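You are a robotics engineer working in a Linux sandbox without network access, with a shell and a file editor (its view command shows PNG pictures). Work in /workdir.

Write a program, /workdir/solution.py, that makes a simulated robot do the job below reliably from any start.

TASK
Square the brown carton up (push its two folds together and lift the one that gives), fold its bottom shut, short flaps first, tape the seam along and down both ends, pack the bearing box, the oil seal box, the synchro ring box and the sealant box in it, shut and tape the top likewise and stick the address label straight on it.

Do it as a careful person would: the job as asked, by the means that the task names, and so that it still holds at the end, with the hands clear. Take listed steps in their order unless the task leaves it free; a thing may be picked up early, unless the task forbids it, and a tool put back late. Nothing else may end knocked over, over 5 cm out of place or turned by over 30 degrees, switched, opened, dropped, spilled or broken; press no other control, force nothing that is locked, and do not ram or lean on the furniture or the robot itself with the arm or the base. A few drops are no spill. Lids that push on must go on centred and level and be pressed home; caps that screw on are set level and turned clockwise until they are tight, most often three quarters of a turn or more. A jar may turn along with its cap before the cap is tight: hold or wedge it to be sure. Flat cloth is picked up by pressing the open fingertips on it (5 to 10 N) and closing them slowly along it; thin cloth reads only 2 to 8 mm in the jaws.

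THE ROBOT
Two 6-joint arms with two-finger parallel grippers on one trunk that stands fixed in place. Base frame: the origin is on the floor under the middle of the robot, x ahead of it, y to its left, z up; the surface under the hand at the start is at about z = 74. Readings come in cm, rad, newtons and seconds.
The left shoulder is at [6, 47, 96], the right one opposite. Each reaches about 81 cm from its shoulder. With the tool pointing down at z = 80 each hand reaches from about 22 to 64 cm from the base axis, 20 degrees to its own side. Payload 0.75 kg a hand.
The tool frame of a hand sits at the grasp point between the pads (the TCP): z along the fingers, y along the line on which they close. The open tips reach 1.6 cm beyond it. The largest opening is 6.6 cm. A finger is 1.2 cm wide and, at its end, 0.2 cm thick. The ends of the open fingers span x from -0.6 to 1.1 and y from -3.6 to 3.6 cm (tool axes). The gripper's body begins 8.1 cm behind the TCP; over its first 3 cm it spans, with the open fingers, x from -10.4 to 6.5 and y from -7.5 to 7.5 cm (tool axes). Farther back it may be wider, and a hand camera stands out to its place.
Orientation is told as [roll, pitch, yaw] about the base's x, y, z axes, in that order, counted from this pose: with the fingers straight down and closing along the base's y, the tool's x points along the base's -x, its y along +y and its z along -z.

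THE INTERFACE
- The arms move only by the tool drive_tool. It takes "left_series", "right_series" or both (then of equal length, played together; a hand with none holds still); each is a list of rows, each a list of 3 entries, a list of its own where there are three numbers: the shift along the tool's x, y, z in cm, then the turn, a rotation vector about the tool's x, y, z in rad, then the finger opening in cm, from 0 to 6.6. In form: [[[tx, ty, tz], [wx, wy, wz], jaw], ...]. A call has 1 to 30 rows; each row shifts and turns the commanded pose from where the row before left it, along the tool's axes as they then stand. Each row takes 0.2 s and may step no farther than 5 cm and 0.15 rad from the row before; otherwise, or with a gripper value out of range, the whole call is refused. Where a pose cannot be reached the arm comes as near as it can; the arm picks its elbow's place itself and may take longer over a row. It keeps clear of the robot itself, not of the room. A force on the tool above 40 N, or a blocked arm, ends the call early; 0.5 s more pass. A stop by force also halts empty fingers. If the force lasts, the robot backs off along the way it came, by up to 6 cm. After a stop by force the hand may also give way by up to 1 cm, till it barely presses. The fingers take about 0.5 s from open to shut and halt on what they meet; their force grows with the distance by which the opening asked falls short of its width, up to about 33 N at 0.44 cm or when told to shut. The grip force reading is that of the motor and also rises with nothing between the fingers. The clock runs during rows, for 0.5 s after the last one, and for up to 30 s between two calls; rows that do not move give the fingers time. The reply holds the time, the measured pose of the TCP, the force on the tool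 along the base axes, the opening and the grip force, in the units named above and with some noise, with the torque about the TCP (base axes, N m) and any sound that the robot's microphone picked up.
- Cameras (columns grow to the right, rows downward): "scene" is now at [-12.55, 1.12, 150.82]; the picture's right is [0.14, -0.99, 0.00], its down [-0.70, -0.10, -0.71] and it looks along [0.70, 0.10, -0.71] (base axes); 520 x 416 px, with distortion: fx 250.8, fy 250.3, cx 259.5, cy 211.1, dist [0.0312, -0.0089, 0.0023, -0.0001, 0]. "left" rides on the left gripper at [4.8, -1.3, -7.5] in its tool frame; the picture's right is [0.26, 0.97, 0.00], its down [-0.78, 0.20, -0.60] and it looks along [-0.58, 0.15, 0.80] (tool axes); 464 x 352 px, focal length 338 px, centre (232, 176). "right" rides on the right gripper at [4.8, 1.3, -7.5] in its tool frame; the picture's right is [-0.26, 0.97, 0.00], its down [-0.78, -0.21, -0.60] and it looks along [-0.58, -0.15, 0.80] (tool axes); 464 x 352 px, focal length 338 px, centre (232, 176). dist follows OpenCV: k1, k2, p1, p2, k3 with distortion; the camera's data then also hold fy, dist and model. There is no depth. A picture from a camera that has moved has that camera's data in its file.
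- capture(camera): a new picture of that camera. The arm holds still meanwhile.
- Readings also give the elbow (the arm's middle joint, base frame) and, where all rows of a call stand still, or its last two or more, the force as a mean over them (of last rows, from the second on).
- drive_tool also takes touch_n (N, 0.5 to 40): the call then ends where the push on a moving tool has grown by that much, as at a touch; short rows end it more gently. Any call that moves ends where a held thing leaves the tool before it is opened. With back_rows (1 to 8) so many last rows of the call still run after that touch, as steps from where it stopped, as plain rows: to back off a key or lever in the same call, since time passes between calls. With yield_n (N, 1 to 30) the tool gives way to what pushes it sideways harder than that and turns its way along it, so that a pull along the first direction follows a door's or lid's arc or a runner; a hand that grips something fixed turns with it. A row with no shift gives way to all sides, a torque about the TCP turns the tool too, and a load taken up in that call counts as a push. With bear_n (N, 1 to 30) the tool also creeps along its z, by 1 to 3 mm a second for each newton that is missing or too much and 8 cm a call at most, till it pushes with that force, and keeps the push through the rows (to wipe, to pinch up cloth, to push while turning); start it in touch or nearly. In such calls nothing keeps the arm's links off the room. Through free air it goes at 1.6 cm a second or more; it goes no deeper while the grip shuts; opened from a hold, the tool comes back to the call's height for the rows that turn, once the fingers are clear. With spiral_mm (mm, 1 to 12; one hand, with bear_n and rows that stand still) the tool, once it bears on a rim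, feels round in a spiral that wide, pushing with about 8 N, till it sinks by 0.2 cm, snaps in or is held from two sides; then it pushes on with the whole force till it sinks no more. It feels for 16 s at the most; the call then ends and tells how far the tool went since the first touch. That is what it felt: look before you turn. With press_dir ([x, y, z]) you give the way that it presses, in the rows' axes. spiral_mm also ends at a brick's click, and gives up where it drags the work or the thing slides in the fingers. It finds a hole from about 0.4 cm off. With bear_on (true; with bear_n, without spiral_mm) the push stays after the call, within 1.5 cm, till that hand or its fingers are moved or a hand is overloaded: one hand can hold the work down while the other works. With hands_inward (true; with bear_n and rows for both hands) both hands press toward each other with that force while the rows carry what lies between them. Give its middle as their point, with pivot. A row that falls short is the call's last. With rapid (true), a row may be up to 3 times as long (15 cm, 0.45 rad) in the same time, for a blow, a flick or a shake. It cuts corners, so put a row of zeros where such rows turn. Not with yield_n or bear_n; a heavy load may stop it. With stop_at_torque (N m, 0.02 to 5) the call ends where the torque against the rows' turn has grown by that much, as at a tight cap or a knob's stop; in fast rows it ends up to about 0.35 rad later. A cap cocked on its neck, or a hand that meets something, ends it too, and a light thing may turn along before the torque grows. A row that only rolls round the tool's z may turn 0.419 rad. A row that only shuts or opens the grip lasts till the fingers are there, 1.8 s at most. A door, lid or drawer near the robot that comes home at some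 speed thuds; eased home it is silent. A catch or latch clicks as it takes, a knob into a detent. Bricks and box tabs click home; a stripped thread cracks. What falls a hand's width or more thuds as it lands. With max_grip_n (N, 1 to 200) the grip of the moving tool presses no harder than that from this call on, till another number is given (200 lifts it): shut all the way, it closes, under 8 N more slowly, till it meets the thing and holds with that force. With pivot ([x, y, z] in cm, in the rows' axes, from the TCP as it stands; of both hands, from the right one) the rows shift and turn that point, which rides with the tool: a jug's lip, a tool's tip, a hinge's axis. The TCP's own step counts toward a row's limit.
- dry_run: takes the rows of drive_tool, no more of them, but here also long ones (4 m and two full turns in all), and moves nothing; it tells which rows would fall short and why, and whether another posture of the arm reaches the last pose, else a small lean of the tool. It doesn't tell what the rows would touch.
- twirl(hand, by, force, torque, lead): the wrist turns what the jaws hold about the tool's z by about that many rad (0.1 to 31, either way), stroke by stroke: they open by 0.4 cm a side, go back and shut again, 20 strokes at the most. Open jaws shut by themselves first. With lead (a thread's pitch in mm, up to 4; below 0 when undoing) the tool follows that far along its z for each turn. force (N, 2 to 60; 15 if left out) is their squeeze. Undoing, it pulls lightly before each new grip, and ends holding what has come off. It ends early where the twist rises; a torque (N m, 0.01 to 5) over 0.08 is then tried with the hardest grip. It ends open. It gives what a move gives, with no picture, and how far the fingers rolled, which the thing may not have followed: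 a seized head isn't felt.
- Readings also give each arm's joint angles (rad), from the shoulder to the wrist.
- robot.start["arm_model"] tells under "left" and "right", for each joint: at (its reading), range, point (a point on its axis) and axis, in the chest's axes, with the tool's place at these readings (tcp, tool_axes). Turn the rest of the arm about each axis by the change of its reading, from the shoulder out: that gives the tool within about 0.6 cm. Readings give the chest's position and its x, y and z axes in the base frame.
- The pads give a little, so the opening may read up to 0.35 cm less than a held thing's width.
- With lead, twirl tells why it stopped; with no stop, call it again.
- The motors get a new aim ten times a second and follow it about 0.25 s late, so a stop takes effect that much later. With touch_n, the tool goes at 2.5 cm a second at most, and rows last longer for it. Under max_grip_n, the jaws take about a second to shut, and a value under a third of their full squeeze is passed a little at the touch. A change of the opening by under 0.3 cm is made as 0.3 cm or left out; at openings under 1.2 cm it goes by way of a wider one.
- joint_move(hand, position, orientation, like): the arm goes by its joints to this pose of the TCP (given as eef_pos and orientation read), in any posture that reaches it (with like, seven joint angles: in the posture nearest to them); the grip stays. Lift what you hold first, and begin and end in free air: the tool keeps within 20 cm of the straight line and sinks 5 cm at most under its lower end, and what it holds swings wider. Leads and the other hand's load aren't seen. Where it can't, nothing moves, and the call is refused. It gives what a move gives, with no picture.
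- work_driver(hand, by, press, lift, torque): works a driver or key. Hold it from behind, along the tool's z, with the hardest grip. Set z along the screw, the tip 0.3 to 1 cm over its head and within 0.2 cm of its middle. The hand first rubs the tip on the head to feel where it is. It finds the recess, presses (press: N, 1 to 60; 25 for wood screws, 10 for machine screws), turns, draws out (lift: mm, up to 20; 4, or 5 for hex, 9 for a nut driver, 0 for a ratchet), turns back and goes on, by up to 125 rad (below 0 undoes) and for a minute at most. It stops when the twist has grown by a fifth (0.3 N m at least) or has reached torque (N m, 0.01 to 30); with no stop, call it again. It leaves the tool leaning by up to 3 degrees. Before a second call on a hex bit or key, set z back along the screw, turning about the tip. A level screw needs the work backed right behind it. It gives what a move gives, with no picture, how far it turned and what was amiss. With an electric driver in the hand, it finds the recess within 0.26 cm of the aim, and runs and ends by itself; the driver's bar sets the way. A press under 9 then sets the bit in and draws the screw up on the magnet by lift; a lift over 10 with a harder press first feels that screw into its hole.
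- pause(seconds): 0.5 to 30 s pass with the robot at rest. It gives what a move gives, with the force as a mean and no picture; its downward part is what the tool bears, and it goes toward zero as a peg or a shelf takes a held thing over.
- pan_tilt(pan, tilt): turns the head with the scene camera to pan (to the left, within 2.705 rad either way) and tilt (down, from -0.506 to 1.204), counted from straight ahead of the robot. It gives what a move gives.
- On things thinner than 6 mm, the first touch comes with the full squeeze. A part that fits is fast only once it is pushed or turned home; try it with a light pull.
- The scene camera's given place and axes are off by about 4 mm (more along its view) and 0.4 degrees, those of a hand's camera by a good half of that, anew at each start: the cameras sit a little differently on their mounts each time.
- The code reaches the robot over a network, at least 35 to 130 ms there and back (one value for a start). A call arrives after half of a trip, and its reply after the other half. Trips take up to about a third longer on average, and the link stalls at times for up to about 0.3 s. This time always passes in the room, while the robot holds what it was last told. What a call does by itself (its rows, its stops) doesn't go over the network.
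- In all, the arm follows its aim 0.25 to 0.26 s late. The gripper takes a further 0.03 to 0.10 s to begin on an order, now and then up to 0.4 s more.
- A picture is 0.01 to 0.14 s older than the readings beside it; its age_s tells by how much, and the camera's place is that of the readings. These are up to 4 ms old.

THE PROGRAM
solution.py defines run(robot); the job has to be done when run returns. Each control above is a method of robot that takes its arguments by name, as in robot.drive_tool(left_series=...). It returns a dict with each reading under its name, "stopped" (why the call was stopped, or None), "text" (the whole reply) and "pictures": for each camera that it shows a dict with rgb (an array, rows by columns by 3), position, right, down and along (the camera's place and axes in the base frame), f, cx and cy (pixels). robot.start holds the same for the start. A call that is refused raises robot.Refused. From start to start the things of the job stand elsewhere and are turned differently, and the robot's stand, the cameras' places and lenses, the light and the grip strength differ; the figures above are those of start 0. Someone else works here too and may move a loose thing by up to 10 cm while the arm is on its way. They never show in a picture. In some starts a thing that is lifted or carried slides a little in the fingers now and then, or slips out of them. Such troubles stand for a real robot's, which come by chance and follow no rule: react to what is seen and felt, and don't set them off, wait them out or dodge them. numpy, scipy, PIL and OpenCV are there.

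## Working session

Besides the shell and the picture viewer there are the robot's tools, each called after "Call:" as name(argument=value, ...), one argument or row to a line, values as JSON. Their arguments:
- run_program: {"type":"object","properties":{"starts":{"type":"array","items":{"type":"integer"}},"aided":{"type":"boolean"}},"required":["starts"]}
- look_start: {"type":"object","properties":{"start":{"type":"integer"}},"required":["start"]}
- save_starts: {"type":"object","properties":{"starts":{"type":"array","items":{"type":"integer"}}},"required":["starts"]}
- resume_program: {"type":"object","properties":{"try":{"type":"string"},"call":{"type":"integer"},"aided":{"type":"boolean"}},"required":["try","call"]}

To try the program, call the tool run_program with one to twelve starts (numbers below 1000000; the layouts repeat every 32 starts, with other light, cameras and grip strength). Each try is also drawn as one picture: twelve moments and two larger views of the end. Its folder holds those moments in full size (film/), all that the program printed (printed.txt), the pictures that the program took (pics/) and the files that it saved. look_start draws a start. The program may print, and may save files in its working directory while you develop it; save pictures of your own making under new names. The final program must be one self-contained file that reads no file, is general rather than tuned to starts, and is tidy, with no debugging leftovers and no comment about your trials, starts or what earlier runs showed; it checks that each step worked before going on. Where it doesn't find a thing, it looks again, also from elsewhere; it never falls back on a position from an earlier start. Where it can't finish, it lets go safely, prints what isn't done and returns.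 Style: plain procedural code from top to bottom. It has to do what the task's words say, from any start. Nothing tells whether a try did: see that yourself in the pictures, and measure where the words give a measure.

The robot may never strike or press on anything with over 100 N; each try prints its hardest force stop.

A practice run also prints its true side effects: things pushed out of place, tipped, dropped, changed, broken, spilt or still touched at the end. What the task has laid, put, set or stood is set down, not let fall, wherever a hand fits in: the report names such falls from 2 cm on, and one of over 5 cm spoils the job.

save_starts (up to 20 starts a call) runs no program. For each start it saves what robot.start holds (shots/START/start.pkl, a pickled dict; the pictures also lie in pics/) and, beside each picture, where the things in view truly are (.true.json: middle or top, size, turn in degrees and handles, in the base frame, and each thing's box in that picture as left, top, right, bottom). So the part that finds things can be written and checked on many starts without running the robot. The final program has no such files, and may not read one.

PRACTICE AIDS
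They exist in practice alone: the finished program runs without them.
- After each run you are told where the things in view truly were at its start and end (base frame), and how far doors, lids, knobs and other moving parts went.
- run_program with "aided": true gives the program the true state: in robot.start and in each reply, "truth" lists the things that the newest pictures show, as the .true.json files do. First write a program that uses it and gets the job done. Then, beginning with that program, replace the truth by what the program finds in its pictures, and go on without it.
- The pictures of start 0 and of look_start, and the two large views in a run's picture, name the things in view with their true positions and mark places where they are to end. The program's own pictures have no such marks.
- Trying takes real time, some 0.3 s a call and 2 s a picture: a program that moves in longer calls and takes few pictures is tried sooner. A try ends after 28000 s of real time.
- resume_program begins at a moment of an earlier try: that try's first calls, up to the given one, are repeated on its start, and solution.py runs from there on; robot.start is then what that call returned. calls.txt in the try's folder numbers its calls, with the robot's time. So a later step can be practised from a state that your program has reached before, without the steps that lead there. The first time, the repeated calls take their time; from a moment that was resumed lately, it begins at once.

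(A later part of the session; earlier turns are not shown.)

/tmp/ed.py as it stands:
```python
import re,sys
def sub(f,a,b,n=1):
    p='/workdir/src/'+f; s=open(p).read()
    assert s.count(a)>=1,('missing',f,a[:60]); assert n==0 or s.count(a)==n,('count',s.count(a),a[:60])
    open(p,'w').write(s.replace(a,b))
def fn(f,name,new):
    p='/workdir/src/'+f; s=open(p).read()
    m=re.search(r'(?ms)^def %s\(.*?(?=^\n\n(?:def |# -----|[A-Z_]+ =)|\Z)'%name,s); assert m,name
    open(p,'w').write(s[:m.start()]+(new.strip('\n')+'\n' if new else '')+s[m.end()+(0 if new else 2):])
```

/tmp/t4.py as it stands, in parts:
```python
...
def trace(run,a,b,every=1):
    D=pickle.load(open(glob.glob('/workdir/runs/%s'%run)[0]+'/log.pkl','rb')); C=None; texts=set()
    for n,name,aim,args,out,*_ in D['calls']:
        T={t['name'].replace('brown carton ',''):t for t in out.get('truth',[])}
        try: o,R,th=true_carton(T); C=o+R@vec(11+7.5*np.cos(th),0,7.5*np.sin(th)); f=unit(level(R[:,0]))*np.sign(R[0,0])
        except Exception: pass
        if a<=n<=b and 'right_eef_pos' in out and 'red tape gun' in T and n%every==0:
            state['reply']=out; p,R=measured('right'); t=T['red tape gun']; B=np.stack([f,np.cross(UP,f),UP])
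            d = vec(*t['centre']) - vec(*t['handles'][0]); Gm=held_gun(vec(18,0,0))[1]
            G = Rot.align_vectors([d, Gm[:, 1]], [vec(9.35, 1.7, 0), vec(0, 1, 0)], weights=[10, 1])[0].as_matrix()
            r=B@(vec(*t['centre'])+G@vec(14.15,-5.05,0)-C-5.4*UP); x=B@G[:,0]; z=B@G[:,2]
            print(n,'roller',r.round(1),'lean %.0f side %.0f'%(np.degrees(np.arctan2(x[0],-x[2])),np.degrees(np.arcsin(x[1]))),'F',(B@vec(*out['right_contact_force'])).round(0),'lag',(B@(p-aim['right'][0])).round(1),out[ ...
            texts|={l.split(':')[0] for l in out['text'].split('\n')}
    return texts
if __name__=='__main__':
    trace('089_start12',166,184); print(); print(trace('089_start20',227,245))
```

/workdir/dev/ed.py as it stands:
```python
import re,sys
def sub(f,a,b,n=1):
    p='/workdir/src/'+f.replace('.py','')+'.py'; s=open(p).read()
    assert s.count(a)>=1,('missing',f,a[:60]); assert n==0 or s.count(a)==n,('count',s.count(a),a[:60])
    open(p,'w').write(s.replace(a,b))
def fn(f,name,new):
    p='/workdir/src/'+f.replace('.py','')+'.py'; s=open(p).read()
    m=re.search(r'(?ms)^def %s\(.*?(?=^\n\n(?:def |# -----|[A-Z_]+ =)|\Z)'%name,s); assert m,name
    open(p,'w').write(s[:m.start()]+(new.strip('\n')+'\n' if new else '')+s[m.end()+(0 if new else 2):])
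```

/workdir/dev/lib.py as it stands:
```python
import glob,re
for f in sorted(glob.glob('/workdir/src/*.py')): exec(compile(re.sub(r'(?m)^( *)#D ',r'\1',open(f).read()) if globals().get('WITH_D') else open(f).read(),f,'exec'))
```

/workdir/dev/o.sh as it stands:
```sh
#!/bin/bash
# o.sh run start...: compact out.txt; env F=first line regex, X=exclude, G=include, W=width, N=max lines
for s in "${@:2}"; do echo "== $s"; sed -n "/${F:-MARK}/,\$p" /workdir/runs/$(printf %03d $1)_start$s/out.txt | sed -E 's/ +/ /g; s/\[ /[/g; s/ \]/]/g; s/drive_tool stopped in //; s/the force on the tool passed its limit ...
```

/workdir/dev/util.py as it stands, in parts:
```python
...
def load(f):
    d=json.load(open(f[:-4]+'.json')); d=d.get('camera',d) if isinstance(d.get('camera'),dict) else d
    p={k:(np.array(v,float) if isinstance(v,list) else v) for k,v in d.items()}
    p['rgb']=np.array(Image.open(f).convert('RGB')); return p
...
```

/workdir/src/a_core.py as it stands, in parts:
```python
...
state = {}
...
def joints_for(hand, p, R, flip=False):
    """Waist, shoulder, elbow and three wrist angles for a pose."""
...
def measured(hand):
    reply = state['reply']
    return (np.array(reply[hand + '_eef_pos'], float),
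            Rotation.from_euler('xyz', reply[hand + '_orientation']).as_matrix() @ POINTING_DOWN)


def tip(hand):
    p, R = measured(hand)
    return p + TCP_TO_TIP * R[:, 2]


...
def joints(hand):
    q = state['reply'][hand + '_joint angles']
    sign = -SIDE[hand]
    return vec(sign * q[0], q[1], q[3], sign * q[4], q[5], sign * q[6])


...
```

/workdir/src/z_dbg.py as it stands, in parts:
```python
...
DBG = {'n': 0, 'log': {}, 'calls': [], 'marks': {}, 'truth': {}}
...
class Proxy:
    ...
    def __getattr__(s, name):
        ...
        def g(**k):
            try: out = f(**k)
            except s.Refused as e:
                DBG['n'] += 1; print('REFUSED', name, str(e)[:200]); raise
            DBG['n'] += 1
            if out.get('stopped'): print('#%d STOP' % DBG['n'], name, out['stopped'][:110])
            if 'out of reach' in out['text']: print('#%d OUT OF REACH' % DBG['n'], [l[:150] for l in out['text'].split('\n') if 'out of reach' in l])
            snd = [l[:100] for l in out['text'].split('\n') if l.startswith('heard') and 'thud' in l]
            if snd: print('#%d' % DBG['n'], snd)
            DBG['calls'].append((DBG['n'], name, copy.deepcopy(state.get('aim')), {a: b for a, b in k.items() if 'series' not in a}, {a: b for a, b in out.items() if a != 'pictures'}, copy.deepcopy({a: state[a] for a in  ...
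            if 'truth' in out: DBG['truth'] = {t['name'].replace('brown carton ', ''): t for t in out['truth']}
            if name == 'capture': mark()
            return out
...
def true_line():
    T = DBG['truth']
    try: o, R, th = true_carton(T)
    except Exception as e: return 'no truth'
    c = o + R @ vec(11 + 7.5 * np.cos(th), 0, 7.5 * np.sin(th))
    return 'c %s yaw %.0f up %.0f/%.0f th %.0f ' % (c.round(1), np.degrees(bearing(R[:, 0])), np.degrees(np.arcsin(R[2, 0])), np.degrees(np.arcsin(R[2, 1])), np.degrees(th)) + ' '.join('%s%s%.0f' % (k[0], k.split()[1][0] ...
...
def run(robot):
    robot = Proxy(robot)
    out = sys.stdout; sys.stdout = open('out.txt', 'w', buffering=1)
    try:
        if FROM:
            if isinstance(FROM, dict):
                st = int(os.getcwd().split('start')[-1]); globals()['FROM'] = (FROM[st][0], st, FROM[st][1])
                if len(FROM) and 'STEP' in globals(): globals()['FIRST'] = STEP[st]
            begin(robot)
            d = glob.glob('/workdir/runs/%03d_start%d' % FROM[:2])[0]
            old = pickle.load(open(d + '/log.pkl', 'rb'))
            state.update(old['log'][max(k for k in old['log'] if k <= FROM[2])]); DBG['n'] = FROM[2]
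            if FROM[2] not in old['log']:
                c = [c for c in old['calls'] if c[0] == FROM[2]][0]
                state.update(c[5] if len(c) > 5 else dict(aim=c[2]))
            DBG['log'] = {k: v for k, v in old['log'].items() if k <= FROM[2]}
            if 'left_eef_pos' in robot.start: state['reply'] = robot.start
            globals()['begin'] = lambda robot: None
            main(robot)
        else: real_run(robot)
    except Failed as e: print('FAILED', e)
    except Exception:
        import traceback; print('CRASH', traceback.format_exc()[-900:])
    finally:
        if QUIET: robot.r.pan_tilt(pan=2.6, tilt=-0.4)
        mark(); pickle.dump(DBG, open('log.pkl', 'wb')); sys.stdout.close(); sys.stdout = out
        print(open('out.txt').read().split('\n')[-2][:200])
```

```bash
cd /workdir; F="MARK 3" X="SAW.*[0-9] \| |handle" W=175 N=52 dev/o.sh 91 0
```

```text
== 0
MARK 3 shutting and taping its bottom call 78 t 105 cpu 11
#90 out c [41.5 -10.9 86.7] yaw -174 th 88 fB2 l [34.4 -6.5 99.8] r [54.3 -4.9 98.1]
#93 in c [41.5 -10.8 86.6] yaw -174 th 88 fB2 fT2 lB26 r [50.3 -5.8 97.3]
#95 in c [41.5 -11 86.7] yaw -175 th 88 lB74 r [47.4 -6.7 93.1]
#99 deep c [42 -12.4 86.6] yaw -177 th 93 fB-8 fT-4 lB113 l [34.7 -6.4 99.8] r [48.1 -9.6 89.6]
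#112 out c [41.4 -11.6 86.7] yaw -178 up 0/-89 th 90 lB58 l [48.2 -5.6 100.2] r [27.5 -8 99.6]
#115 in c [41.5 -11.2 86.6] yaw -178 th 91 fT3 lB58 rB27 r [31.9 -7.6 96.8]
#117 in c [41.5 -11.3 86.6] yaw -178 th 91 fT2 lB58 rB61 r [34 -8.2 93.6]
#121 deep c [41.5 -12.2 86.6] yaw -178 th 89 bT2 fB-6 lB58 rB115 l [48.2 -5.7 100.1] r [35 -11.9 89.2]
#140 hold c [40.7 -11.7 86.6] yaw -179 th 87 bB-6 fB-2 lB94 rB103 l [47.6 -6.2 100.1] r [43.9 -13.9 89.3]
#141 left c [40.7 -11.8 86.6] yaw -179 th 87 bB-7 fB35 lB98 rB108 l [48 -12.1 98.6] r [43.2 -13.5 88.9]
#143 down c [40.5 -10.9 86.6] yaw -179 th 87 bT3 fB82 lB90 rB89 l [47.8 -14.6 93.5] r [41.4 -12.9 102.5]
#156 right c [40.4 -8.9 86.6] yaw 180 th 90 bB90 fB60 fT11 lB90 rB90 l [36.3 -10.3 96.1] r [44.9 -7.4 92]
#158 face c [39.9 -9.2 86.6] yaw 178 th 89 bB90 fB60 lB90 rB90 l [35.8 -10.6 96.1] r [44.6 -11.2 92.4]
#159 both c [39.8 -11.1 86.5] yaw 178 th 89 bB90 fB87 lB90 rB90 l [36.1 -13.1 92.7] r [44.6 -11.2 92.2]
#161 held c [39.9 -11.3 86.5] yaw 178 up 0/-89 th 88 bB90 bT14 fB88 lB90 rB90 l [36.4 -13.2 92.6]
hold [19.05 -0.63 2.61] 0.35 bias [-0.46 -0.07 -0.6]
#182 hover nom [14.2 -13.6 -2.2] true [15.1 -13.3 -1.7] tz 1.7 2.17 [39.9 -11.2 86.5] yaw 179 up 0/-89 
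#187 beside nom [12.9 -0.2 -5.9] true [13.7 -0 -5.4] tz 3.0 2.17 [39.9 -11.2 86.5] yaw 179 up 0/-89 14,-5 13,-5
#195 wall nom [10.4 -0.1 -4.6] true [12.7 0.3 -4.1] tz 2.9 2.26 [39.9 -10.6 86.6] yaw 179 12,-5 12,-5 11,-5 10,-5 10,-5 9,-5 9,-5+
#198 on nom [9.7 0.2 -1] true [12.8 0.8 -0.5] tz 3.5 2.3 [39.9 -10.6 86.6] yaw 179 8,-3 8,-2+ 8,-1
#202 over nom [10.3 -0.1 2.2] true [11.3 0.1 2.5] tz 2.9 2.17 [39.9 -10.6 86.6] yaw 179 12,1 10,2
#207 top nom [0.9 -0.1 -0.5] true [4.4 0.7 0.9] tz -0.4 2.36 [39.9 -10.8 86.6] yaw 179 up 0/-89 10,1+ 8,1 6,1+ 4,1 1,1+
#219 top nom [-12.8 -0 -0.6] true [-9.6 1.9 0.9] tz -0.8 2.32 [39.9 -9.4 86.6] yaw 179 -2,1+ -4,1 -6,1 -9,1+SNAP -11,1 -12,1 -13,1
#226 lean nom [-12.8 -0.3 -2] true [-12.5 -1.2 -0.3] tz 0.8 2.17 [39.9 -9.4 86.6] yaw 179 -11,2 -14,0 -14,-0 -13,-2
#237 wall nom [-10.1 0.1 -2.2] true [-12.2 -1.6 -3.6] tz 1.3 2.45 [39.9 -9.4 86.6] yaw 179 -12,-2 -12,-2 -11,-2 -10,-2 -10,-2 -9,-2 -9,-2 -8,-2
#240 on nom [-9.4 -0 -5.1] true [-12.1 -1.5 -6.2] tz 1.4 2.48 [39.9 -9.4 86.6] yaw 179 -8,-3 -8,-4 -8,-5
#244 away nom [-16.3 -11.8 -1.1] true [-19.1 -12.7 -1.2] tz 0.7 2.44 [39.9 -9.3 86.6] yaw 179 -7,-5SNAP -16,-2
gun back ([49.7, -45.1, 76.9], 0.0, 0)
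tape seam 0.74 near 0.00
Once more, as the tape does not cover the seam
hold [19.14 -0.62 2.31] 0.33 bias [-0.4 0.03 -0.49]
#284 hover nom [14.3 -13.5 -2.1] true [15 -13.3 -1.5] tz 1.7 2.17 [39.9 -10.9 86.6] yaw 179 
#289 beside nom [12.7 0.2 -5.5] true [13.6 0.5 -5.1] tz 2.6 2.17 [39.9 -10.9 86.6] yaw 179 14,-5 13,-5
#297 wall nom [11.3 -0.5 -4.5] true [12.9 0.2 -4.1] tz 3.1 2.18 [39.9 -10.3 86.6] yaw 179 12,-5 12,-5 11,-5 10,-5 10,-5 9,-5+
#300 on nom [10.2 0.1 -1.2] true [12.7 0.6 -0.9] tz 3.8 2.26 [39.9 -10.3 86.6] yaw 179 8,-3 8,-2+ 8,-1
#304 over nom [10.5 0 2.3] true [11.4 0.9 2.6] tz 3.1 2.17 [39.9 -10.3 86.6] yaw 179 12,1 10,2
#309 top nom [0.8 0.1 -0.5] true [4.8 0.7 1] tz -0.4 2.39 [39.9 -10.3 86.6] yaw 179 10,1+ 8,1 6,1+ 4,1+ 1,1+
#321 top nom [-12.3 -0 -0.7] true [-9.1 2.5 1.1] tz -1.6 2.3 [39.9 -10.1 86.6] yaw 179 -2,1+ -4,1 -6,1 -9,1 -11,1 -12,1SNAP -13,1
#328 lean nom [-12.8 -0.3 -2.3] true [-12.6 -1.8 -0.5] tz 1.0 2.17 [39.9 -10.1 86.6] yaw 179 -11,2 -14,0 -14,-0 -13,-2
#334 wall nom [-12.2 0.4 -2] true [-12.4 -1.7 -0.8] tz 1.2 2.18 [39.9 -10.1 86.6] yaw 179 -12,-2 -12,-2 -11,-2 -10,-2+
#337 on nom [-11.5 -0.1 -5.6] true [-12.5 -2.3 -5] tz 1.7 2.26 [40 -10.1 86.6] yaw 179 -10,-3 -10,-4 -10,-5
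#342 away nom [-16.3 -11.7 -1.5] true [-18.2 -13.7 -1] tz 0.8 2.32 [40 -9.8 86.6] yaw 179 -10,-5 -10,-5SNAP -16,-2
gun back ([49.4, -44.6, 76.9], 2.0, 0)
tape seam 0.74 near 0.67
Once more, as the tape does not cover the seam
hold [19.12 -0.61 2.21] 0.34 bias [-0.06 0.2 0.31]
#382 hover nom [14.4 -13.2 -2.2] true [15.2 -13.1 -1.6] tz 1.6 2.17 [40 -10.9 86.6] yaw 179 
#387 beside nom [12.9 -0.1 -5.6] true [13.9 0.6 -5.2] tz 2.3 2.17 [40 -10.9 86.6] yaw 179 14,-5 13,-5
#394 wall nom [11.2 -0.4 -4.5] true [12.6 0.4 -4.1] tz 3.0 2.18 [40 -10.4 86.6] yaw 179 12,-5 12,-5 11,-5 10,-5 10,-5 9,-5+
#397 on nom [10.3 -0 -1.1] true [12.7 0.5 -0.8] tz 3.6 2.24 [40 -10.4 86.6] yaw 179 8,-3 8,-2+ 8,-1
#401 over nom [10.5 -0.3 2.2] true [11.6 0.3 2.5] tz 3.1 2.17 [40 -10.4 86.6] yaw 179 12,1+ 10,2
```

```bash
cd /workdir; python3 - <<'E'
exec(open('/tmp/t4.py').read().split("if __name__")[0])
trace('091_start0',202,220)
D=pickle.load(open('/workdir/runs/091_start0/log.pkl','rb'))
for c in D['calls']:
    if c[0] in (207,209,210,211,213,216,219) and 'left_eef_pos' in c[4]:
        state['reply']=c[4]; DBG['truth']={t['name'].replace('brown carton ',''):t for t in c[4]['truth']}; print(c[0],tip('left').round(1),true_line())
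E
grep -A1 -E "^#(207|202|187) " runs/091_start0/out.txt | grep handle;  F="MARK 3" G="top nom|tape seam|far tail|Once|STOP|REACH|MARK|Stopped|thud" W=170 dev/o.sh 91 2 7
```

```text
202 roller [11.  -0.8  2.5] lean 16 side 1 F [15.  5. -3.] lag [ 0.6  0.2 -3. ] 2.17 0.0 90
203 roller [12.  -0.7  0.4] lean 21 side 2 F [11.  2. -0.] lag [ 0.7 -0.4 -1.4] 2.17 3.0 91
204 roller [12.2 -1.2  0.1] lean 25 side 1 F [17.  3. -3.] lag [ 1.8 -1.1 -1.9] 2.22 2.0 91
205 roller [8.4 1.2 1. ] lean 30 side 3 F [8. 4. 2.] lag [ 0.3  0.2 -1. ] 2.41 3.0 90
206 roller [7.  0.4 1. ] lean 33 side 2 F [9. 3. 1.] lag [ 0.3  0.1 -1.2] 2.4 2.0 91
207 roller [4.4 0.2 1. ] lean 33 side 2 F [8. 5. 0.] lag [ 0.4 -0.  -1.2] 2.36 1.0 91
208 roller [ 4.1 -0.9  1.1] lean 33 side 1 F [ 7.  4. -0.] lag [ 0.2  0.  -1.1] 2.33 2.0 91
209 roller [ 4.  -0.9  1.1] lean 33 side 1 F [7. 4. 2.] lag [ 0.2  0.  -1.1] 2.33 2.0 91
210 roller [ 4.  -0.9  1.1] lean 33 side 1 F [6. 4. 1.] lag [ 0.1  0.  -1.1] 2.33 2.0 91
211 roller [ 3.9 -0.9  1. ] lean 33 side 2 F [5. 4. 0.] lag [ 0.1  0.  -1.1] 2.32 1.0 91
213 roller [-0.4  2.6  1.4] lean 29 side 13 F [1. 2. 4.] lag [ 0.  -0.2 -0.5] 2.18 23.0 99
214 roller [-1.5  2.3  1.3] lean 31 side 12 F [9. 3. 0.] lag [ 0.9 -0.2 -0.8] 2.18 21.0 100
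215 roller [-1.8  1.8  1.3] lean 38 side 11 F [13.  3. -4.] lag [ 1.8 -0.5 -1.1] 2.32 16.0 100
216 roller [-7.4  1.   1.2] lean 36 side 7 F [ 5.  5. -0.] lag [ 0.1  0.2 -0.8] 2.32 9.0 93
217 roller [-8.   0.3  1.2] lean 38 side 6 F [ 7.  4. -2.] lag [ 0.2  0.2 -0.9] 2.32 7.0 93
218 roller [-8.5  0.1  1.1] lean 38 side 5 F [ 7.  6. -5.] lag [ 0.2  0.2 -1. ] 2.32 6.0 93
219 roller [-9.7  0.1  1. ] lean 38 side 5 F [ 7.  6. -4.] lag [ 0.2  0.2 -1. ] 2.32 7.0 93
220 roller [-10.8  -0.1   1.1] lean 30 side 5 F [ 0.  2. -9.] lag [-0.1  0.2 -1.8] 2.18 7.0 93
207 [ 36.3 -12.6  92.8] c [ 39.9 -10.8  86.6] yaw 179 up 0/-89 th 88 bB90 fB90 lB90 rB90
209 [36.5 -5.3 92.9] c [ 39.9 -10.   86.6] yaw 179 up 0/-90 th 88 bB90 fB90 lB90 rB90
210 [36.8 -5.8 92.7] c [ 39.9 -10.   86.6] yaw 179 up 0/-90 th 88 bB90 fB90 lB90 rB90
211 [37.1 -6.3 92.5] c [39.9 -9.9 86.6] yaw 179 up 0/-90 th 88 bB90 fB90 fT2 lB90 rB90
213 [37.1 -6.3 92.5] c [39.9 -9.7 86.6] yaw 179 up -0/-90 th 88 bB90 fB90 fT3 rB90
216 [36.9 -6.4 92.5] c [39.9 -9.4 86.6] yaw 179 up -0/-90 th 88 bB90 fB90 fT5 rB90
219 [36.9 -6.4 92.5] c [39.9 -9.4 86.6] yaw 179 up -0/-90 th 88 bB90 fB90 fT5 rB90
   handle [18.39 -0.91 -3.93 -0.37 -0.13] miss 2.9
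== 2
MARK 3 shutting and taping its bottom call 71 t 101 cpu 10
#203 top nom [1.2 -0.3 1.1] true [3.9 1.6 1.1] tz -0.4 2.35 [41.5 -10.4 86.6] yaw -179 10,1+ 8,1 6,1 4,1+ 1,1+
#215 top nom [-12.3 -0 -0.4] true [-10.8 -0.3 0.9] tz -2.0 2.31 [41.4 -9.2 86.5] yaw -179 up -0/-89 -2,1+ -4,1 -6,1 -9,1 -11,1SNAP -12,1 -13,1
#218 OUT OF REACH ['right hand out of reach, approached as far as the arm can: row 5 (row 5: joint 4 at its end (1 is at the shoulder); short by 0.6 cm and 0.017 rad)']
#219 OUT OF REACH ['right hand out of reach, approached as far as the arm can: row 2 (row 2: joint 4 at its end (1 is at the shoulder); short by 0.6 cm and 0.035 rad)']
#221 OUT OF REACH ['right hand out of reach, approached as far as the arm can: row 1 (row 1: joint 4 at its end (1 is at the shoulder); short by 0.7 cm and 0.035 rad)']
#222 OUT OF REACH ['right hand out of reach, approached as far as the arm can: row 2 (row 2: joint 4 at its end (1 is at the shoulder); short by 0.6 cm and 0.017 rad)']
#223 OUT OF REACH ['right hand out of reach, approached as far as the arm can: row 1 (row 1: joint 4 at its end (1 is at the shoulder); short by 0.5 cm and 0.017 rad)']
#224 OUT OF REACH ['right hand out of reach, approached as far as the arm can: row 2 (row 2: joint 4 at its end (1 is at the shoulder); short by 0.6 cm and 0.017 rad)']
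#225 OUT OF REACH ['right hand out of reach, approached as far as the arm can: row 1 (row 1: joint 4 at its end (1 is at the shoulder); short by 0.5 cm and 0.017 rad)']
#226 OUT OF REACH ['right hand out of reach, approached as far as the arm can: row 2 (row 2: joint 4 at its end (1 is at the shoulder); short by 0.6 cm and 0.017 rad)']
#227 OUT OF REACH ['right hand out of reach, approached as far as the arm can: row 1 (row 1: joint 4 at its end (1 is at the shoulder); short by 0.5 cm and 0.017 rad)']
#228 OUT OF REACH ['right hand out of reach, approached as far as the arm can: row 2 (row 2: joint 4 at its end (1 is at the shoulder); short by 0.6 cm and 0.017 rad)']
#230 OUT OF REACH ['right hand out of reach, approached as far as the arm can: row 1 (row 1: joint 4 at its end (1 is at the shoulder); short by 0.5 cm and 0.017 rad)']
#231 OUT OF REACH ['right hand out of reach, approached as far as the arm can: row 2 (row 2: joint 4 at its end (1 is at the shoulder); short by 0.6 cm and 0.017 rad)']
#233 OUT OF REACH ['right hand out of reach, approached as far as the arm can: row 1 (row 1: joint 4 at its end (1 is at the shoulder); short by 0.6 cm and 0.017 rad)']
#234 OUT OF REACH ['right hand out of reach, approached as far as the arm can: row 2 (row 2: joint 4 at its end (1 is at the shoulder); short by 0.6 cm and 0.017 rad)']
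#235 OUT OF REACH ['right hand out of reach, approached as far as the arm can: row 1 (row 1: joint 4 at its end (1 is at the shoulder); short by 0.6 cm and 0.017 rad)']
#236 OUT OF REACH ['right hand out of reach, approached as far as the arm can: row 2 (row 2: joint 4 at its end (1 is at the shoulder); short by 0.5 cm and 0.017 rad)']
#237 OUT OF REACH ['right hand out of reach, approached as far as the arm can: row 1 (row 1: joint 4 at its end (1 is at the shoulder); short by 0.6 cm and 0.035 rad)']
#238 OUT OF REACH ['right hand out of reach, approached as far as the arm can: row 2 (row 2: joint 4 at its end (1 is at the shoulder); short by 0.5 cm and 0.035 rad)']
#239 OUT OF REACH ['right hand out of reach, approached as far as the arm can: row 1 (row 1: joint 4 at its end (1 is at the shoulder); short by 0.6 cm and 0.035 rad)']
#240 OUT OF REACH ['right hand out of reach, approached as far as the arm can: row 2 (row 2: joint 4 at its end (1 is at the shoulder); short by 0.4 cm and 0.035 rad)']
#241 OUT OF REACH ['right hand out of reach, approached as far as the arm can: row 1 (row 1: joint 4 at its end (1 is at the shoulder); short by 0.4 cm and 0.035 rad)']
#242 OUT OF REACH ['right hand out of reach, approached as far as the arm can: row 2 (row 2: joint 4 at its end (1 is at the shoulder); short by 0.4 cm and 0.035 rad)']
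#243 OUT OF REACH ['right hand out of reach, approached as far as the arm can: row 2 (row 2: joint 4 at its end (1 is at the shoulder); short by 0.5 cm and 0.052 rad)']
#246 OUT OF REACH ['right hand out of reach, approached as far as the arm can: row 1 (row 1: joint 4 at its end (1 is at the shoulder); short by 0.5 cm and 0.035 rad)']
tape seam 0.48 near 0.00
Once more, as the tape does not cover the seam
#320 top nom [1.4 -0.2 1] true [3.7 -0.8 0.9] tz -0.8 2.38 [42.6 -10 86.6] yaw -178 10,1 8,1 6,1+ 4,1+ 1,1+
#333 top nom [-14.5 -0.2 -1.2] true [-16.1 -0.6 -1.5] tz -1.2 2.23 [42.6 -9 86.4] yaw -178 up -0/-89 -2,1 -4,1 -6,1 -9,1SNAP -11,1 -12,1 -13,1 -14,1
tape seam 0.52 near 0.00
Once more, as the tape does not cover the seam
#426 top nom [1.6 -0.6 0.5] true [6 0.9 1] tz -1.2 2.58 [44.6 -10.6 86.6] yaw -176 10,1 8,1 6,1 4,1+ 1,1
#440 top nom [-14.1 0 -0.7] true [-10.6 1.4 0.8] tz -1.2 2.57 [44.5 -9.1 86.4] yaw -176 up 0/-89 -2,1+ -4,1+ -6,1+ -9,1+ -11,1+ -12,1+ -13,1 -14,1+ -14,1
tape seam 1.00 near 0.00
Once more, as the tape does not reach down the near end
#515 STOP row 2 (right hand):  40 N 
#517 STOP row 9 (right hand):  40 N 
#520 STOP row 5 (right hand):  40 N 
#542 top nom [2.5 -1.6 -0.7] true [4 8.7 0.2] tz -2.0 2.28 [44.5 -11.6 86.6] yaw -174 10,1 8,1 6,1 4,1 1,1
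#545 STOP row 5 (left hand): the arm was blocked; the commanded pose is now the measured one
#547 STOP row 19 (left hand): the arm was blocked; the commanded pose is now the measured one
#557 STOP row 2 (left hand): the arm was blocked (hand on something outside); the commanded pose is now the m
#558 STOP row 4 (left hand):  53 N 
#562 top nom [-14 0 -0.2] true [-8.7 9.8 1.2] tz -2.0 2.79 [39.9 -14.2 89.5] yaw -175 up -19/-71 -2,1 -4,1 -6,1 -9,1 -11,1 -12,1 -13,1 -14,1 -14,1
#567 OUT OF REACH ['right hand out of reach, approached as far as the arm can: row 5 (row 5: joint 4 at its end (1 is at the shoulder); short by 0.9 cm and 0.07 rad)']
#568 OUT OF REACH ['right hand out of reach, approached as far as the arm can: row 1 (row 1: joint 4 at its end (1 is at the shoulder); short by 0.4 cm and 0.017 rad)']
#569 OUT OF REACH ['right hand out of reach, approached as far as the arm can: row 1 (row 1: joint 4 at its end (1 is at the shoulder); short by 0.6 cm and 0.087 rad)']
#570 OUT OF REACH ['right hand out of reach, approached as far as the arm can: row 1 (row 1: joint 4 at its end (1 is at the shoulder); short by 0.4 cm and 0.07 rad)']
#571 OUT OF REACH ['right hand out of reach, approached as far as the arm can: row 1 (row 1: joint 4 at its end (1 is at the shoulder); short by 0.5 cm and 0.087 rad)']
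#572 OUT OF REACH ['right hand out of reach, approached as far as the arm can: row 1 (row 1: joint 4 at its end (1 is at the shoulder); short by 0.4 cm and 0.07 rad)']
#573 OUT OF REACH ['right hand out of reach, approached as far as the arm can: row 1 (row 1: joint 4 at its end (1 is at the shoulder); short by 0.6 cm and 0.087 rad)']
#574 OUT OF REACH ['right hand out of reach, approached as far as the arm can: row 1 (row 1: joint 4 at its end (1 is at the shoulder); short by 0.3 cm and 0.052 rad)']
#575 STOP row 5 (left hand): the arm was blocked; the commanded pose is now the measured one
#576 OUT OF REACH ['right hand out of reach, approached as far as the arm can: row 4 (row 4: joint 4 at its end (1 is at the shoulder); short by 0.4 cm and 0.017 rad)']
#577 OUT OF REACH ['right hand out of reach, approached as far as the arm can: row 1 (row 1: joint 4 at its end (1 is at the shoulder); short by 0.6 cm and 0.087 rad)']
#578 OUT OF REACH ['right hand out of reach, approached as far as the arm can: row 1 (row 1: joint 4 at its end (1 is at the shoulder); short by 0.3 cm and 0.052 rad)']
#579 OUT OF REACH ['right hand out of reach, approached as far as the arm can: row 1 (row 1: joint 4 at its end (1 is at the shoulder); short by 0.7 cm and 0.087 rad)']
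#580 OUT OF REACH ['right hand out of reach, approached as far as the arm can: row 2 (row 2: joint 4 at its end (1 is at the shoulder); short by 0.3 cm and 0.052 rad)']
#581 OUT OF REACH ['right hand out of reach, approached as far as the arm can: row 1 (row 1: joint 4 at its end (1 is at the shoulder); short by 0.7 cm and 0.087 rad)']
#582 OUT OF REACH ['right hand out of reach, approached as far as the arm can: row 3 (row 3: joint 4 at its end (1 is at the shoulder); short by 0.3 cm and 0.035 rad)']
#584 OUT OF REACH ['right hand out of reach, approached as far as the arm can: row 1 (row 1: joint 4 at its end (1 is at the shoulder); short by 0.7 cm and 0.07 rad)']
#585 OUT OF REACH ['right hand out of reach, approached as far as the arm can: row 4 (row 4: joint 4 at its end (1 is at the shoulder); short by 0.3 cm and 0.035 rad)']
#587 OUT OF REACH ['right hand out of reach, approached as far as the arm can: row 1 (row 1: joint 4 at its end (1 is at the shoulder); short by 0.6 cm and 0.07 rad)']
#589 OUT OF REACH ['right hand out of reach, approached as far as the arm can: row 1 (row 1: joint 4 at its end (1 is at the shoulder); short by 0.4 cm and 0.07 rad)']
#590 OUT OF REACH ['right hand out of reach, approached as far as the arm can: row 1 (row 1: joint 4 at its end (1 is at the shoulder); short by 0.4 cm and 0.07 rad)']
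#591 OUT OF REACH ['right hand out of reach, approached as far as the arm can: row 1 (row 1: joint 4 at its end (1 is at the shoulder); short by 0.5 cm and 0.052 rad)']
#594 OUT OF REACH ['right hand out of reach, approached as far as the arm can: row 1 (row 1: joint 4 at its end (1 is at the shoulder); short by 0.7 cm and 0.105 rad)']
#595 OUT OF REACH ['right hand out of reach, approached as far as the arm can: row 1 (row 1: joint 4 at its end (1 is at the shoulder); short by 0.3 cm and 0.052 rad)']
#596 OUT OF REACH ['right hand out of reach, approached as far as the arm can: row 1 (row 1: joint 4 at its end (1 is at the shoulder); short by 0.7 cm and 0.07 rad)']
#599 OUT OF REACH ['right hand out of reach, approached as far as the arm can: row 1 (row 1: joint 4 at its end (1 is at the shoulder); short by 0.5 cm and 0.035 rad)']
#600 OUT OF REACH ['right hand out of reach, approached as far as the arm can: row 1 (row 1: joint 4 at its end (1 is at the shoulder); short by 0.3 cm and 0.035 rad)']
#601 OUT OF REACH ['right hand out of reach, approached as far as the arm can: row 2 (row 2: joint 4 at its end (1 is at the shoulder); short by 0.7 cm and 0.052 rad)']
#602 OUT OF REACH ['right hand out of reach, approached as far as the arm can: row 2 (row 2: joint 4 at its end (1 is at the shoulder); short by 0.4 cm and 0.035 rad)']
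Stopped, as the flaps have come open 
== 7
MARK 3 shutting and taping its bottom call 74 t 99 cpu 8
#150 STOP row 17 (right hand):  40 N 
#196 top nom [2.3 -0.7 0.9] true [1 0.5 1] tz -0.4 2.16 [38.8 -9.4 86.6] yaw -176 10,1+ 8,1+ 6,1+ 4,1+ 1,1
#206 top nom [-12.4 -0.5 -2.5] true [-14 -1.3 -1.5] tz -2.0 2.16 [38.8 -8.2 86.6] yaw -176 up -0/-89 -2,1 -4,1 -6,1 -9,1 -11,1SNAP
tape seam 0.59 near 0.00
Once more, as the tape does not cover the seam
#294 top nom [2 -0.6 0.9] true [0.9 -0 1] tz -0.4 2.16 [38.8 -8.8 86.6] yaw -176 10,1+ 8,1 6,1+ 4,1+ 1,1+
#304 top nom [-12.7 -0.6 -2.2] true [-14.1 -1.4 -1.7] tz -2.0 2.16 [38.8 -7.4 86.4] yaw -176 up -0/-89 -2,1 -4,1 -6,1 -9,1 -11,1SNAP
tape seam 0.59 near 0.00
Once more, as the tape does not cover the seam
#392 top nom [1.9 -0.5 0.6] true [0.9 -0.5 1] tz -0.8 2.16 [38.9 -8.4 86.6] yaw -176 10,1 8,1 6,1+ 4,1+ 1,1+
#402 top nom [-12.6 -0.7 -2.9] true [-14 -1.9 -1.7] tz -2.0 2.16 [38.8 -7.2 86.4] yaw -176 up -0/-88 -2,1 -4,1 -6,1 -9,1SNAP -11,1
tape seam 0.59 near 0.67
Once more, as the tape does not cover the seam
#486 top nom [1.9 -0.5 0.8] true [0.6 -0.5 1] tz -0.4 2.16 [38.9 -8.5 86.6] yaw -176 10,1+ 8,1 6,1+ 4,1+ 1,1+
#496 top nom [-12.3 -0.5 -2.7] true [-14 -2.2 -1.7] tz -2.0 2.16 [38.8 -7.1 86.4] yaw -176 up -0/-89 -2,1 -4,1 -6,1 -9,1 -11,1SNAP
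tape seam 0.59 near 0.67
Stopped, as the tape does not cover the seam 
```

```bash
cd /workdir; python3 - <<'E'
exec(open('/workdir/dev/ed.py').read())
sub('z_dbg',"if 'out of reach' in out['text']: print(","if 'out of reach' in out['text'] and DBG['n'] > DBG.get('oor', -99) + 25: DBG['oor'] = DBG['n']; print(")
sub('z_dbg',"[l[:150] for l in out['text'].split('\\n') if 'out of reach' in l]","[l[:5] + l[58:120] for l in out['text'].split('\\n') if 'out of reach' in l]")
exec(open('/tmp/t4.py').read().split("if __name__")[0])
trace('091_start7',195,206)
D=pickle.load(open('/workdir/runs/091_start7/log.pkl','rb'))
for c in D['calls']:
    if c[0] in (196,198,199,200,202,204) and 'left_eef_pos' in c[4]:
        state['reply']=c[4]; DBG['truth']={t['name'].replace('brown carton ',''):t for t in c[4]['truth']}; print(c[0],tip('left').round(1),true_line())
E
for s in 7 2; do grep -E "handle|^hold" runs/091_start$s/out.txt | head -7; done; ls runs/091_start7/film; grep -n -E "^ *(20[0-9]|21[0-9]) " runs/091_start7/calls.txt | cut -c1-60 | head -12
```

```text
195 roller [1.8 0.2 1.1] lean 20 side 3 F [7. 2. 5.] lag [ 0.6 -0.1 -0.2] 2.16 11.0 92
196 roller [ 0.8 -0.1  1. ] lean 24 side 3 F [11.  2.  3.] lag [ 1.4 -0.7 -0.4] 2.16 10.0 92
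197 roller [ 0.1 -0.3  1. ] lean 24 side 3 F [6. 3. 3.] lag [ 0.7 -0.2 -0.4] 2.18 9.0 91
198 roller [ 0.1 -0.3  1. ] lean 24 side 3 F [5. 3. 4.] lag [ 0.6 -0.2 -0.4] 2.18 9.0 91
199 roller [ 0.1 -0.3  1. ] lean 24 side 3 F [6. 2. 3.] lag [ 0.6 -0.1 -0.4] 2.18 9.0 91
200 roller [-0.1 -0.2  1. ] lean 24 side 3 F [5. 3. 3.] lag [ 0.5 -0.  -0.4] 2.18 10.0 91
202 roller [-4.2 -1.8  1. ] lean 23 side -0 F [8. 3. 2.] lag [ 0.5  0.  -0.6] 2.18 1.0 88
203 roller [-5.6 -2.4  1. ] lean 26 side -0 F [6. 3. 2.] lag [ 0.3  0.  -0.3] 2.18 1.0 88
204 roller [-7.5 -2.4  1.1] lean 29 side -0 F [6. 3. 4.] lag [ 0.4 -0.  -0.1] 2.18 1.0 88
205 roller [-10.   -2.4   1.1] lean 30 side 0 F [5. 2. 6.] lag [ 0.4 -0.   0.2] 2.18 3.0 88
206 roller [-14.3  -3.1  -1.4] lean 23 side -2 F [ 7.  4. -5.] lag [ 0.2  0.1 -1.2] 2.16 -3.0 86
196 [ 34.8 -12.4  92.7] c [38.8 -9.4 86.6] yaw -176 up 0/-90 th 90 bB90 fB90 fT5 rB90
198 [35.3 -4.5 94.3] c [38.8 -9.  86.6] yaw -176 up 0/-90 th 90 bB90 fB90 fT8 rB90
199 [35.2 -4.6 92.9] c [38.8 -9.  86.6] yaw -176 up 0/-90 th 90 bB90 fB90 fT8 rB90
200 [35.6 -5.1 92.8] c [38.8 -8.7 86.6] yaw -176 up 0/-90 th 90 bB90 fB90 fT9 rB90
202 [35.6 -5.1 92.7] c [38.8 -8.3 86.6] yaw -177 up -0/-89 th 90 bB90 fB90 fT12 rB90
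204 [35.6 -5.1 92.7] c [38.8 -8.3 86.6] yaw -177 up -0/-89 th 90 bB90 fB90 fT12 rB90
   handle [17.95 -0.68 -1.83 -0.03  0.34] miss 2.2
   handle [18.15 -0.54 -1.43 -0.02  0.26] miss 2.3
hold [19.63  0.1  -0.42] share 0.31 bias [-1.48 -0.64 -1.01]
   handle [17.97 -0.67 -2.19 -0.02  0.28] miss 2.3
   handle [18.71 -0.42 -0.5  -0.05  0.19] miss 1.2
   handle [18.2  -1.4  -9.57 -0.22  0.63] miss 5.3
   handle [19.28 -0.58  3.31  0.09  0.5 ] miss 1.0
   handle [18.24 -0.88  1.62  0.02  0.17] miss 3.4
   handle [17.82 -1.1  -0.12 -0.03  0.32] miss 2.6
hold [17.62 -0.98  1.54] share 0.37 bias [ 0.2  -0.12 -1.66]
   handle [18.03 -0.96  1.28  0.02  0.15] miss 2.7
   handle [19.72 -0.39  3.81 -0.27 -0.48] miss 1.9
   handle [18.68 -1.59  3.99 -0.02  0.47] miss 4.5
   handle [19.05 -1.3   6.41  0.05 -0.2 ] miss 6.4
00_0s.png
01_27s.png
02_89s.png
03_181s.png
04_266s.png
05_336s.png
06_403s.png
07_466s.png
08_570s.png
09_586s.png
10_639s.png
11_707s.png
200:200 268.3 s drive_tool
201:201 268.4 s capture
202:202 269.9 s drive_tool
203:203 271.1 s drive_tool
204:204 272.4 s drive_tool
205:205 273.6 s drive_tool
206:206 274.8 s drive_tool
207:207 276.0 s drive_tool
208:208 278.0 s drive_tool
209:209 280.1 s drive_tool
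210:210 280.3 s capture
211:211 282.2 s drive_tool
```

```bash
cd /workdir; python3 - <<'E'
exec(open('/workdir/dev/vis.py').read())
D=pickle.load(open('/workdir/runs/091_start2/log.pkl','rb'))
for c in D['calls']:
    if c[0] in (217,218,219,225,240) and 'left_eef_pos' in c[4]:
        state['reply']=c[4]; print(c[0],joints('right').round(2),measured('right')[0].round(1),joints_for('right',*c[2]['right'][:2]).round(2))
s=pickle.load(open('/workdir/shots/0/start.pkl','rb'))
print([j['range'] for j in s['arm_model']['right']['joints']] if 'joints' in s['arm_model']['right'] else s['arm_model']['right'])
E
F="MARK 3" X="handle|SAW.*[0-9] \| " W=170 dev/o.sh 91 1 | sed -n 10,32p;  F="MARK 2" W=170 dev/o.sh 91 4; F="MARK 1" W=200 dev/o.sh 91 5
```

```text
217 [ 1.14 -0.5   2.39  1.87  0.24  0.52] [ 17.9 -10.4 111.2] [ 1.14 -0.53  2.37  1.85  0.23  0.52]
218 [ 1.32 -0.51  2.52  3.08  0.24 -0.81] [ 14.9 -10.8 108.2] [ 1.45 -0.5   2.58 -2.78  0.39 -1.32]
219 [ 1.32 -0.51  2.53  3.03  0.26 -0.79] [ 14.6 -10.9 108.1] [ 1.45 -0.5   2.58 -2.78  0.39 -1.32]
225 [ 1.33 -0.49  2.59  3.08  0.38 -0.91] [ 14.3 -11.2 106.8] [ 1.58 -0.23  2.72 -2.75  0.84 -1.44]
240 [ 1.3  -0.29  2.7   3.06  0.73 -1.08] [ 15.  -11.1 101.7] [ 1.37 -0.22  2.71 -3.03  0.81 -1.27]
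{'at': [1.07792, 0.42202, 0.0, 1.01875, -0.00052, 1.71723, 1.0739], 'range': [[-3.05433, 3.05433], [-1.81514, 1.22173], [0.0, 0.0], [0.03491, 3.10669], [-3.05433, 3.05433], [-1.8326, 2.19911], [-3.05433, 3.05433]], 'point': [[6.0, -47.0, -4.8], [6.0, -47.0, 0.0], [6.0, -47.0, 0.0], [14.39, -31.39, 24.93], [23.77, -13.92, 27.52], [28.46, -5.18, 28.82], [28.38, -5.34, 18.35]], 'axis': [[0.0, 0.0, 1.0], [-0.881, 0.4732, 0.0], [0.0, 0.0, 0.0], [-0.881, 0.4732, 0.0], [0.4692, 0.8735, 0.1296], [-0.8809, 0.4733, -0.0005], [-0.0074, -0.0147, -0.9999]], 'slides': [False, False, False, False, False, False, False], 'tcp': [28.32, -5.48, 8.85], 'tool_axes': [[-1.0, -0.0031, 0.0066], [-0.0032, 0.9999, -0.0147], [-0.0066, -0.0147, -0.9999]]}
#120 deep c [42.6 -12.3 86.6] yaw -179 th 89 bT2 fB-6 lB58 rB118 l [49.4 -6.6 99.9] r [35.9 -11.8 88.7]
#139 STOP row 2 (right hand):  43 N 
#141 hold c [41.7 -11.6 86.6] yaw 180 th 88 bB-3 lB80 rB91 l [48.7 -6.6 100.1] r [45.4 -13.7 90.7]
#142 left c [41.4 -12.9 86.6] yaw 178 th 91 bB5 bT8 fB25 lB81 rB90 l [48.4 -13.1 99] r [45.5 -14.1 90.5]
#144 down c [41.3 -11.2 86.6] yaw 178 th 90 fB76 lB89 rB89 l [48.4 -15.4 94] r [43.7 -14.4 103.1]
#158 right c [42.3 -10.8 86.8] yaw 180 up 1/-89 th 90 bB75 fB90 fT10 lB90 rB90 l [38.1 -11.4 93.4] r [46.2 -9.7 93.6]
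#160 face c [41.6 -11.3 86.6] yaw 179 th 90 bB72 fB86 lB89 rB89 l [37.4 -12 93.7] r [46.3 -14.5 93.1]
#161 both c [41.5 -14.2 86.3] yaw -179 th 90 bB76 bT19 fB90 lB90 rB90 l [37.4 -14.8 92.9] r [46.4 -14.4 93.1]
#163 held c [41.5 -14.2 86.3] yaw -179 up 0/-89 th 90 bB42 bT19 fB90 lB90 rB90 l [37.4 -14.9 92.9]
Once more, as the long flaps do not stay shut
#174 pinch r tip [41.6 -19.9 95] miss [-0 0.3 0.4] [1 -0 0] trim [0.1 -0.5 -0.2] F [1 3 6] gap 0.0 q [0.6 0.3 1.5 0 1.4 0.6]
#190 right c [42.4 -14.3 87] yaw 167 up 2/-88 th 90 bB75 fB90 fT5 lB90 rB90 l [38.6 -14 93.8] r [46.8 -13.7 93.6]
#192 face c [41.8 -14.8 86.7] yaw 168 th 90 bB72 fB87 lB90 rB90 l [37.7 -14.5 93.8] r [46.2 -18.2 93.3]
#193 both c [41.5 -17 86.4] yaw 170 up -0/-89 th 89 bB76 bT19 fB90 lB90 rB90 rT-2 l [37.7 -16.9 93] r [46.3 -18.1 93.2]
#195 held c [41.6 -17.2 86.4] yaw 170 up -0/-88 th 89 bB44 bT19 fB90 lB90 rB90 rT-2 l [37.7 -17.1 93.1]
Once more, as the long flaps do not stay shut
Stopped, as the left arm does not reach [50 -10 104] 
== 4
MARK 2 standing it bottom up call 62 t 77 cpu 10
#63 SAW [45.3 -22.3] yaw -59 0.43 walls 82 | c [45.3 -22.4 81.8] yaw -59 th 82 
skew 0.4 0.15
#67 SAW [45.2 -22.3] yaw -59 0.45 | c [45.3 -22.4 81.8] yaw -59 th 82 
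#70 pinch r tip [38.8 -28.7 89.8] miss [0.6 -0.2 0.7] [3 -1 -1] trim [0.1 0.4 0.2] F [-4 -5 10] gap 0.6 q [0.9 0.2 2.7 -2.3 1.2 1.3]
#77 down c [42.6 -9.4 86.6] yaw -169 th 31 fT5 lT-2 r [36.4 -15 96]
#81 SAW [45.5 -12.8] yaw -4 0.20 walls 82 | c [46.2 -17.9 86.6] yaw -157 th 63 
#84 SAW [45.1 -12.5] yaw -6 0.16 walls 87 | c [46.2 -18 86.6] yaw -157 th 63 
#86 SAW [43.7 -13.1] yaw -2 0.16 walls 80 | c [46.2 -17.9 86.6] yaw -157 th 63 
#88 SAW [43.5 -12.4] yaw -4 0.18 walls 74 | c [46.2 -18 86.6] yaw -157 th 63 
Stopped, as the carton is nowhere to be seen 
== 5
MARK 1 squaring the carton up call 8 t 5 cpu 3
#9 SAW [38.1 -19.7] yaw -105 0.44 walls 2 | c [37.9 -19.7 74.7] yaw -105 th 2 
room [(2.0, 0.0, array([0., 0])), (1.9, -3.5, array([0., 0])), (1.9, 3.5, array([0., 0]))]
#14 SAW [38 -19.7] yaw -106 0.41 | c [37.9 -19.6 74.6] yaw -105 th 2 
#25 STOP row 1 (right hand):  45 N 
 touch -0.41 1.16
 touch -0.48 0.8
#30 lift 0.0 span 37.15 c [39.2 -17.3 74.6] yaw -106 th 2 
#31 lift 1.0 span 36.97 c [40.7 -15.2 74.8] yaw -108 th 2 
#32 lift 2.5 span 36.77 c [41.7 -13.8 75.4] yaw -109 up 2/0 th 2 
#33 lift 4.5 span 36.58 c [42.1 -13.1 75.8] yaw -110 up 3/-0 th 2 
#34 lift 7.8 span 36.43 c [42.5 -12.8 77.6] yaw -110 up 9/0 th 2 
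shove 12.0
#35 raise 42 c [42.3 -9.6 78.4] yaw -108 up 12/-0 th 2 l [47.4 5.3 75.4] r [37.1 -24 83.1]
#36 raise 55 c [42.2 -8.5 79.8] yaw -107 up 16/-0 th 2 l [45.4 4 76.6] r [37.3 -22.8 86.1]
#37 raise 58 c [41.6 -9.5 74.6] yaw -107 th 2 l [41.4 -3.7 77.5] r [36.1 -26.8 87.9]
#38 raise 64 c [41.6 -9.5 74.6] yaw -107 th 2 l [40.5 -8.6 76.7] r [34.8 -31.5 88.3]
#39 raise 77 c [41.6 -9.5 74.6] yaw -107 th 2 l [40.8 -7.9 76.1] r [35.2 -28.8 89.4]
#40 raise 90 c [41.7 -9.5 74.6] yaw -108 th 2 l [41 -7.3 76] r [36.1 -25.6 89.7]
#41 raise 102 c [41.7 -9.5 74.6] yaw -108 th 2 l [41.5 -6.6 76.1] r [37 -22.7 89.3]
#42 SAW [41.8 -9.4] yaw -108 0.45 walls 2 | c [41.7 -9.5 74.6] yaw -108 th 2 
Once more, as the carton does not rise
#45 SAW [41.8 -9.4] yaw -108 0.43 walls 2 | c [41.7 -9.5 74.6] yaw -108 th 2 
room [(1.3, 0.0, array([0.5, -5.5])), (1.2, -3.5, array([-3., -6])), (1.2, 3.5, array([-2 , -4.5]))]
REFUSED joint_move it found no way there; nothing moved
REFUSED joint_move it found no way there; nothing moved
Stopped, as the right arm has no way on: it found no way there; nothing moved 
```

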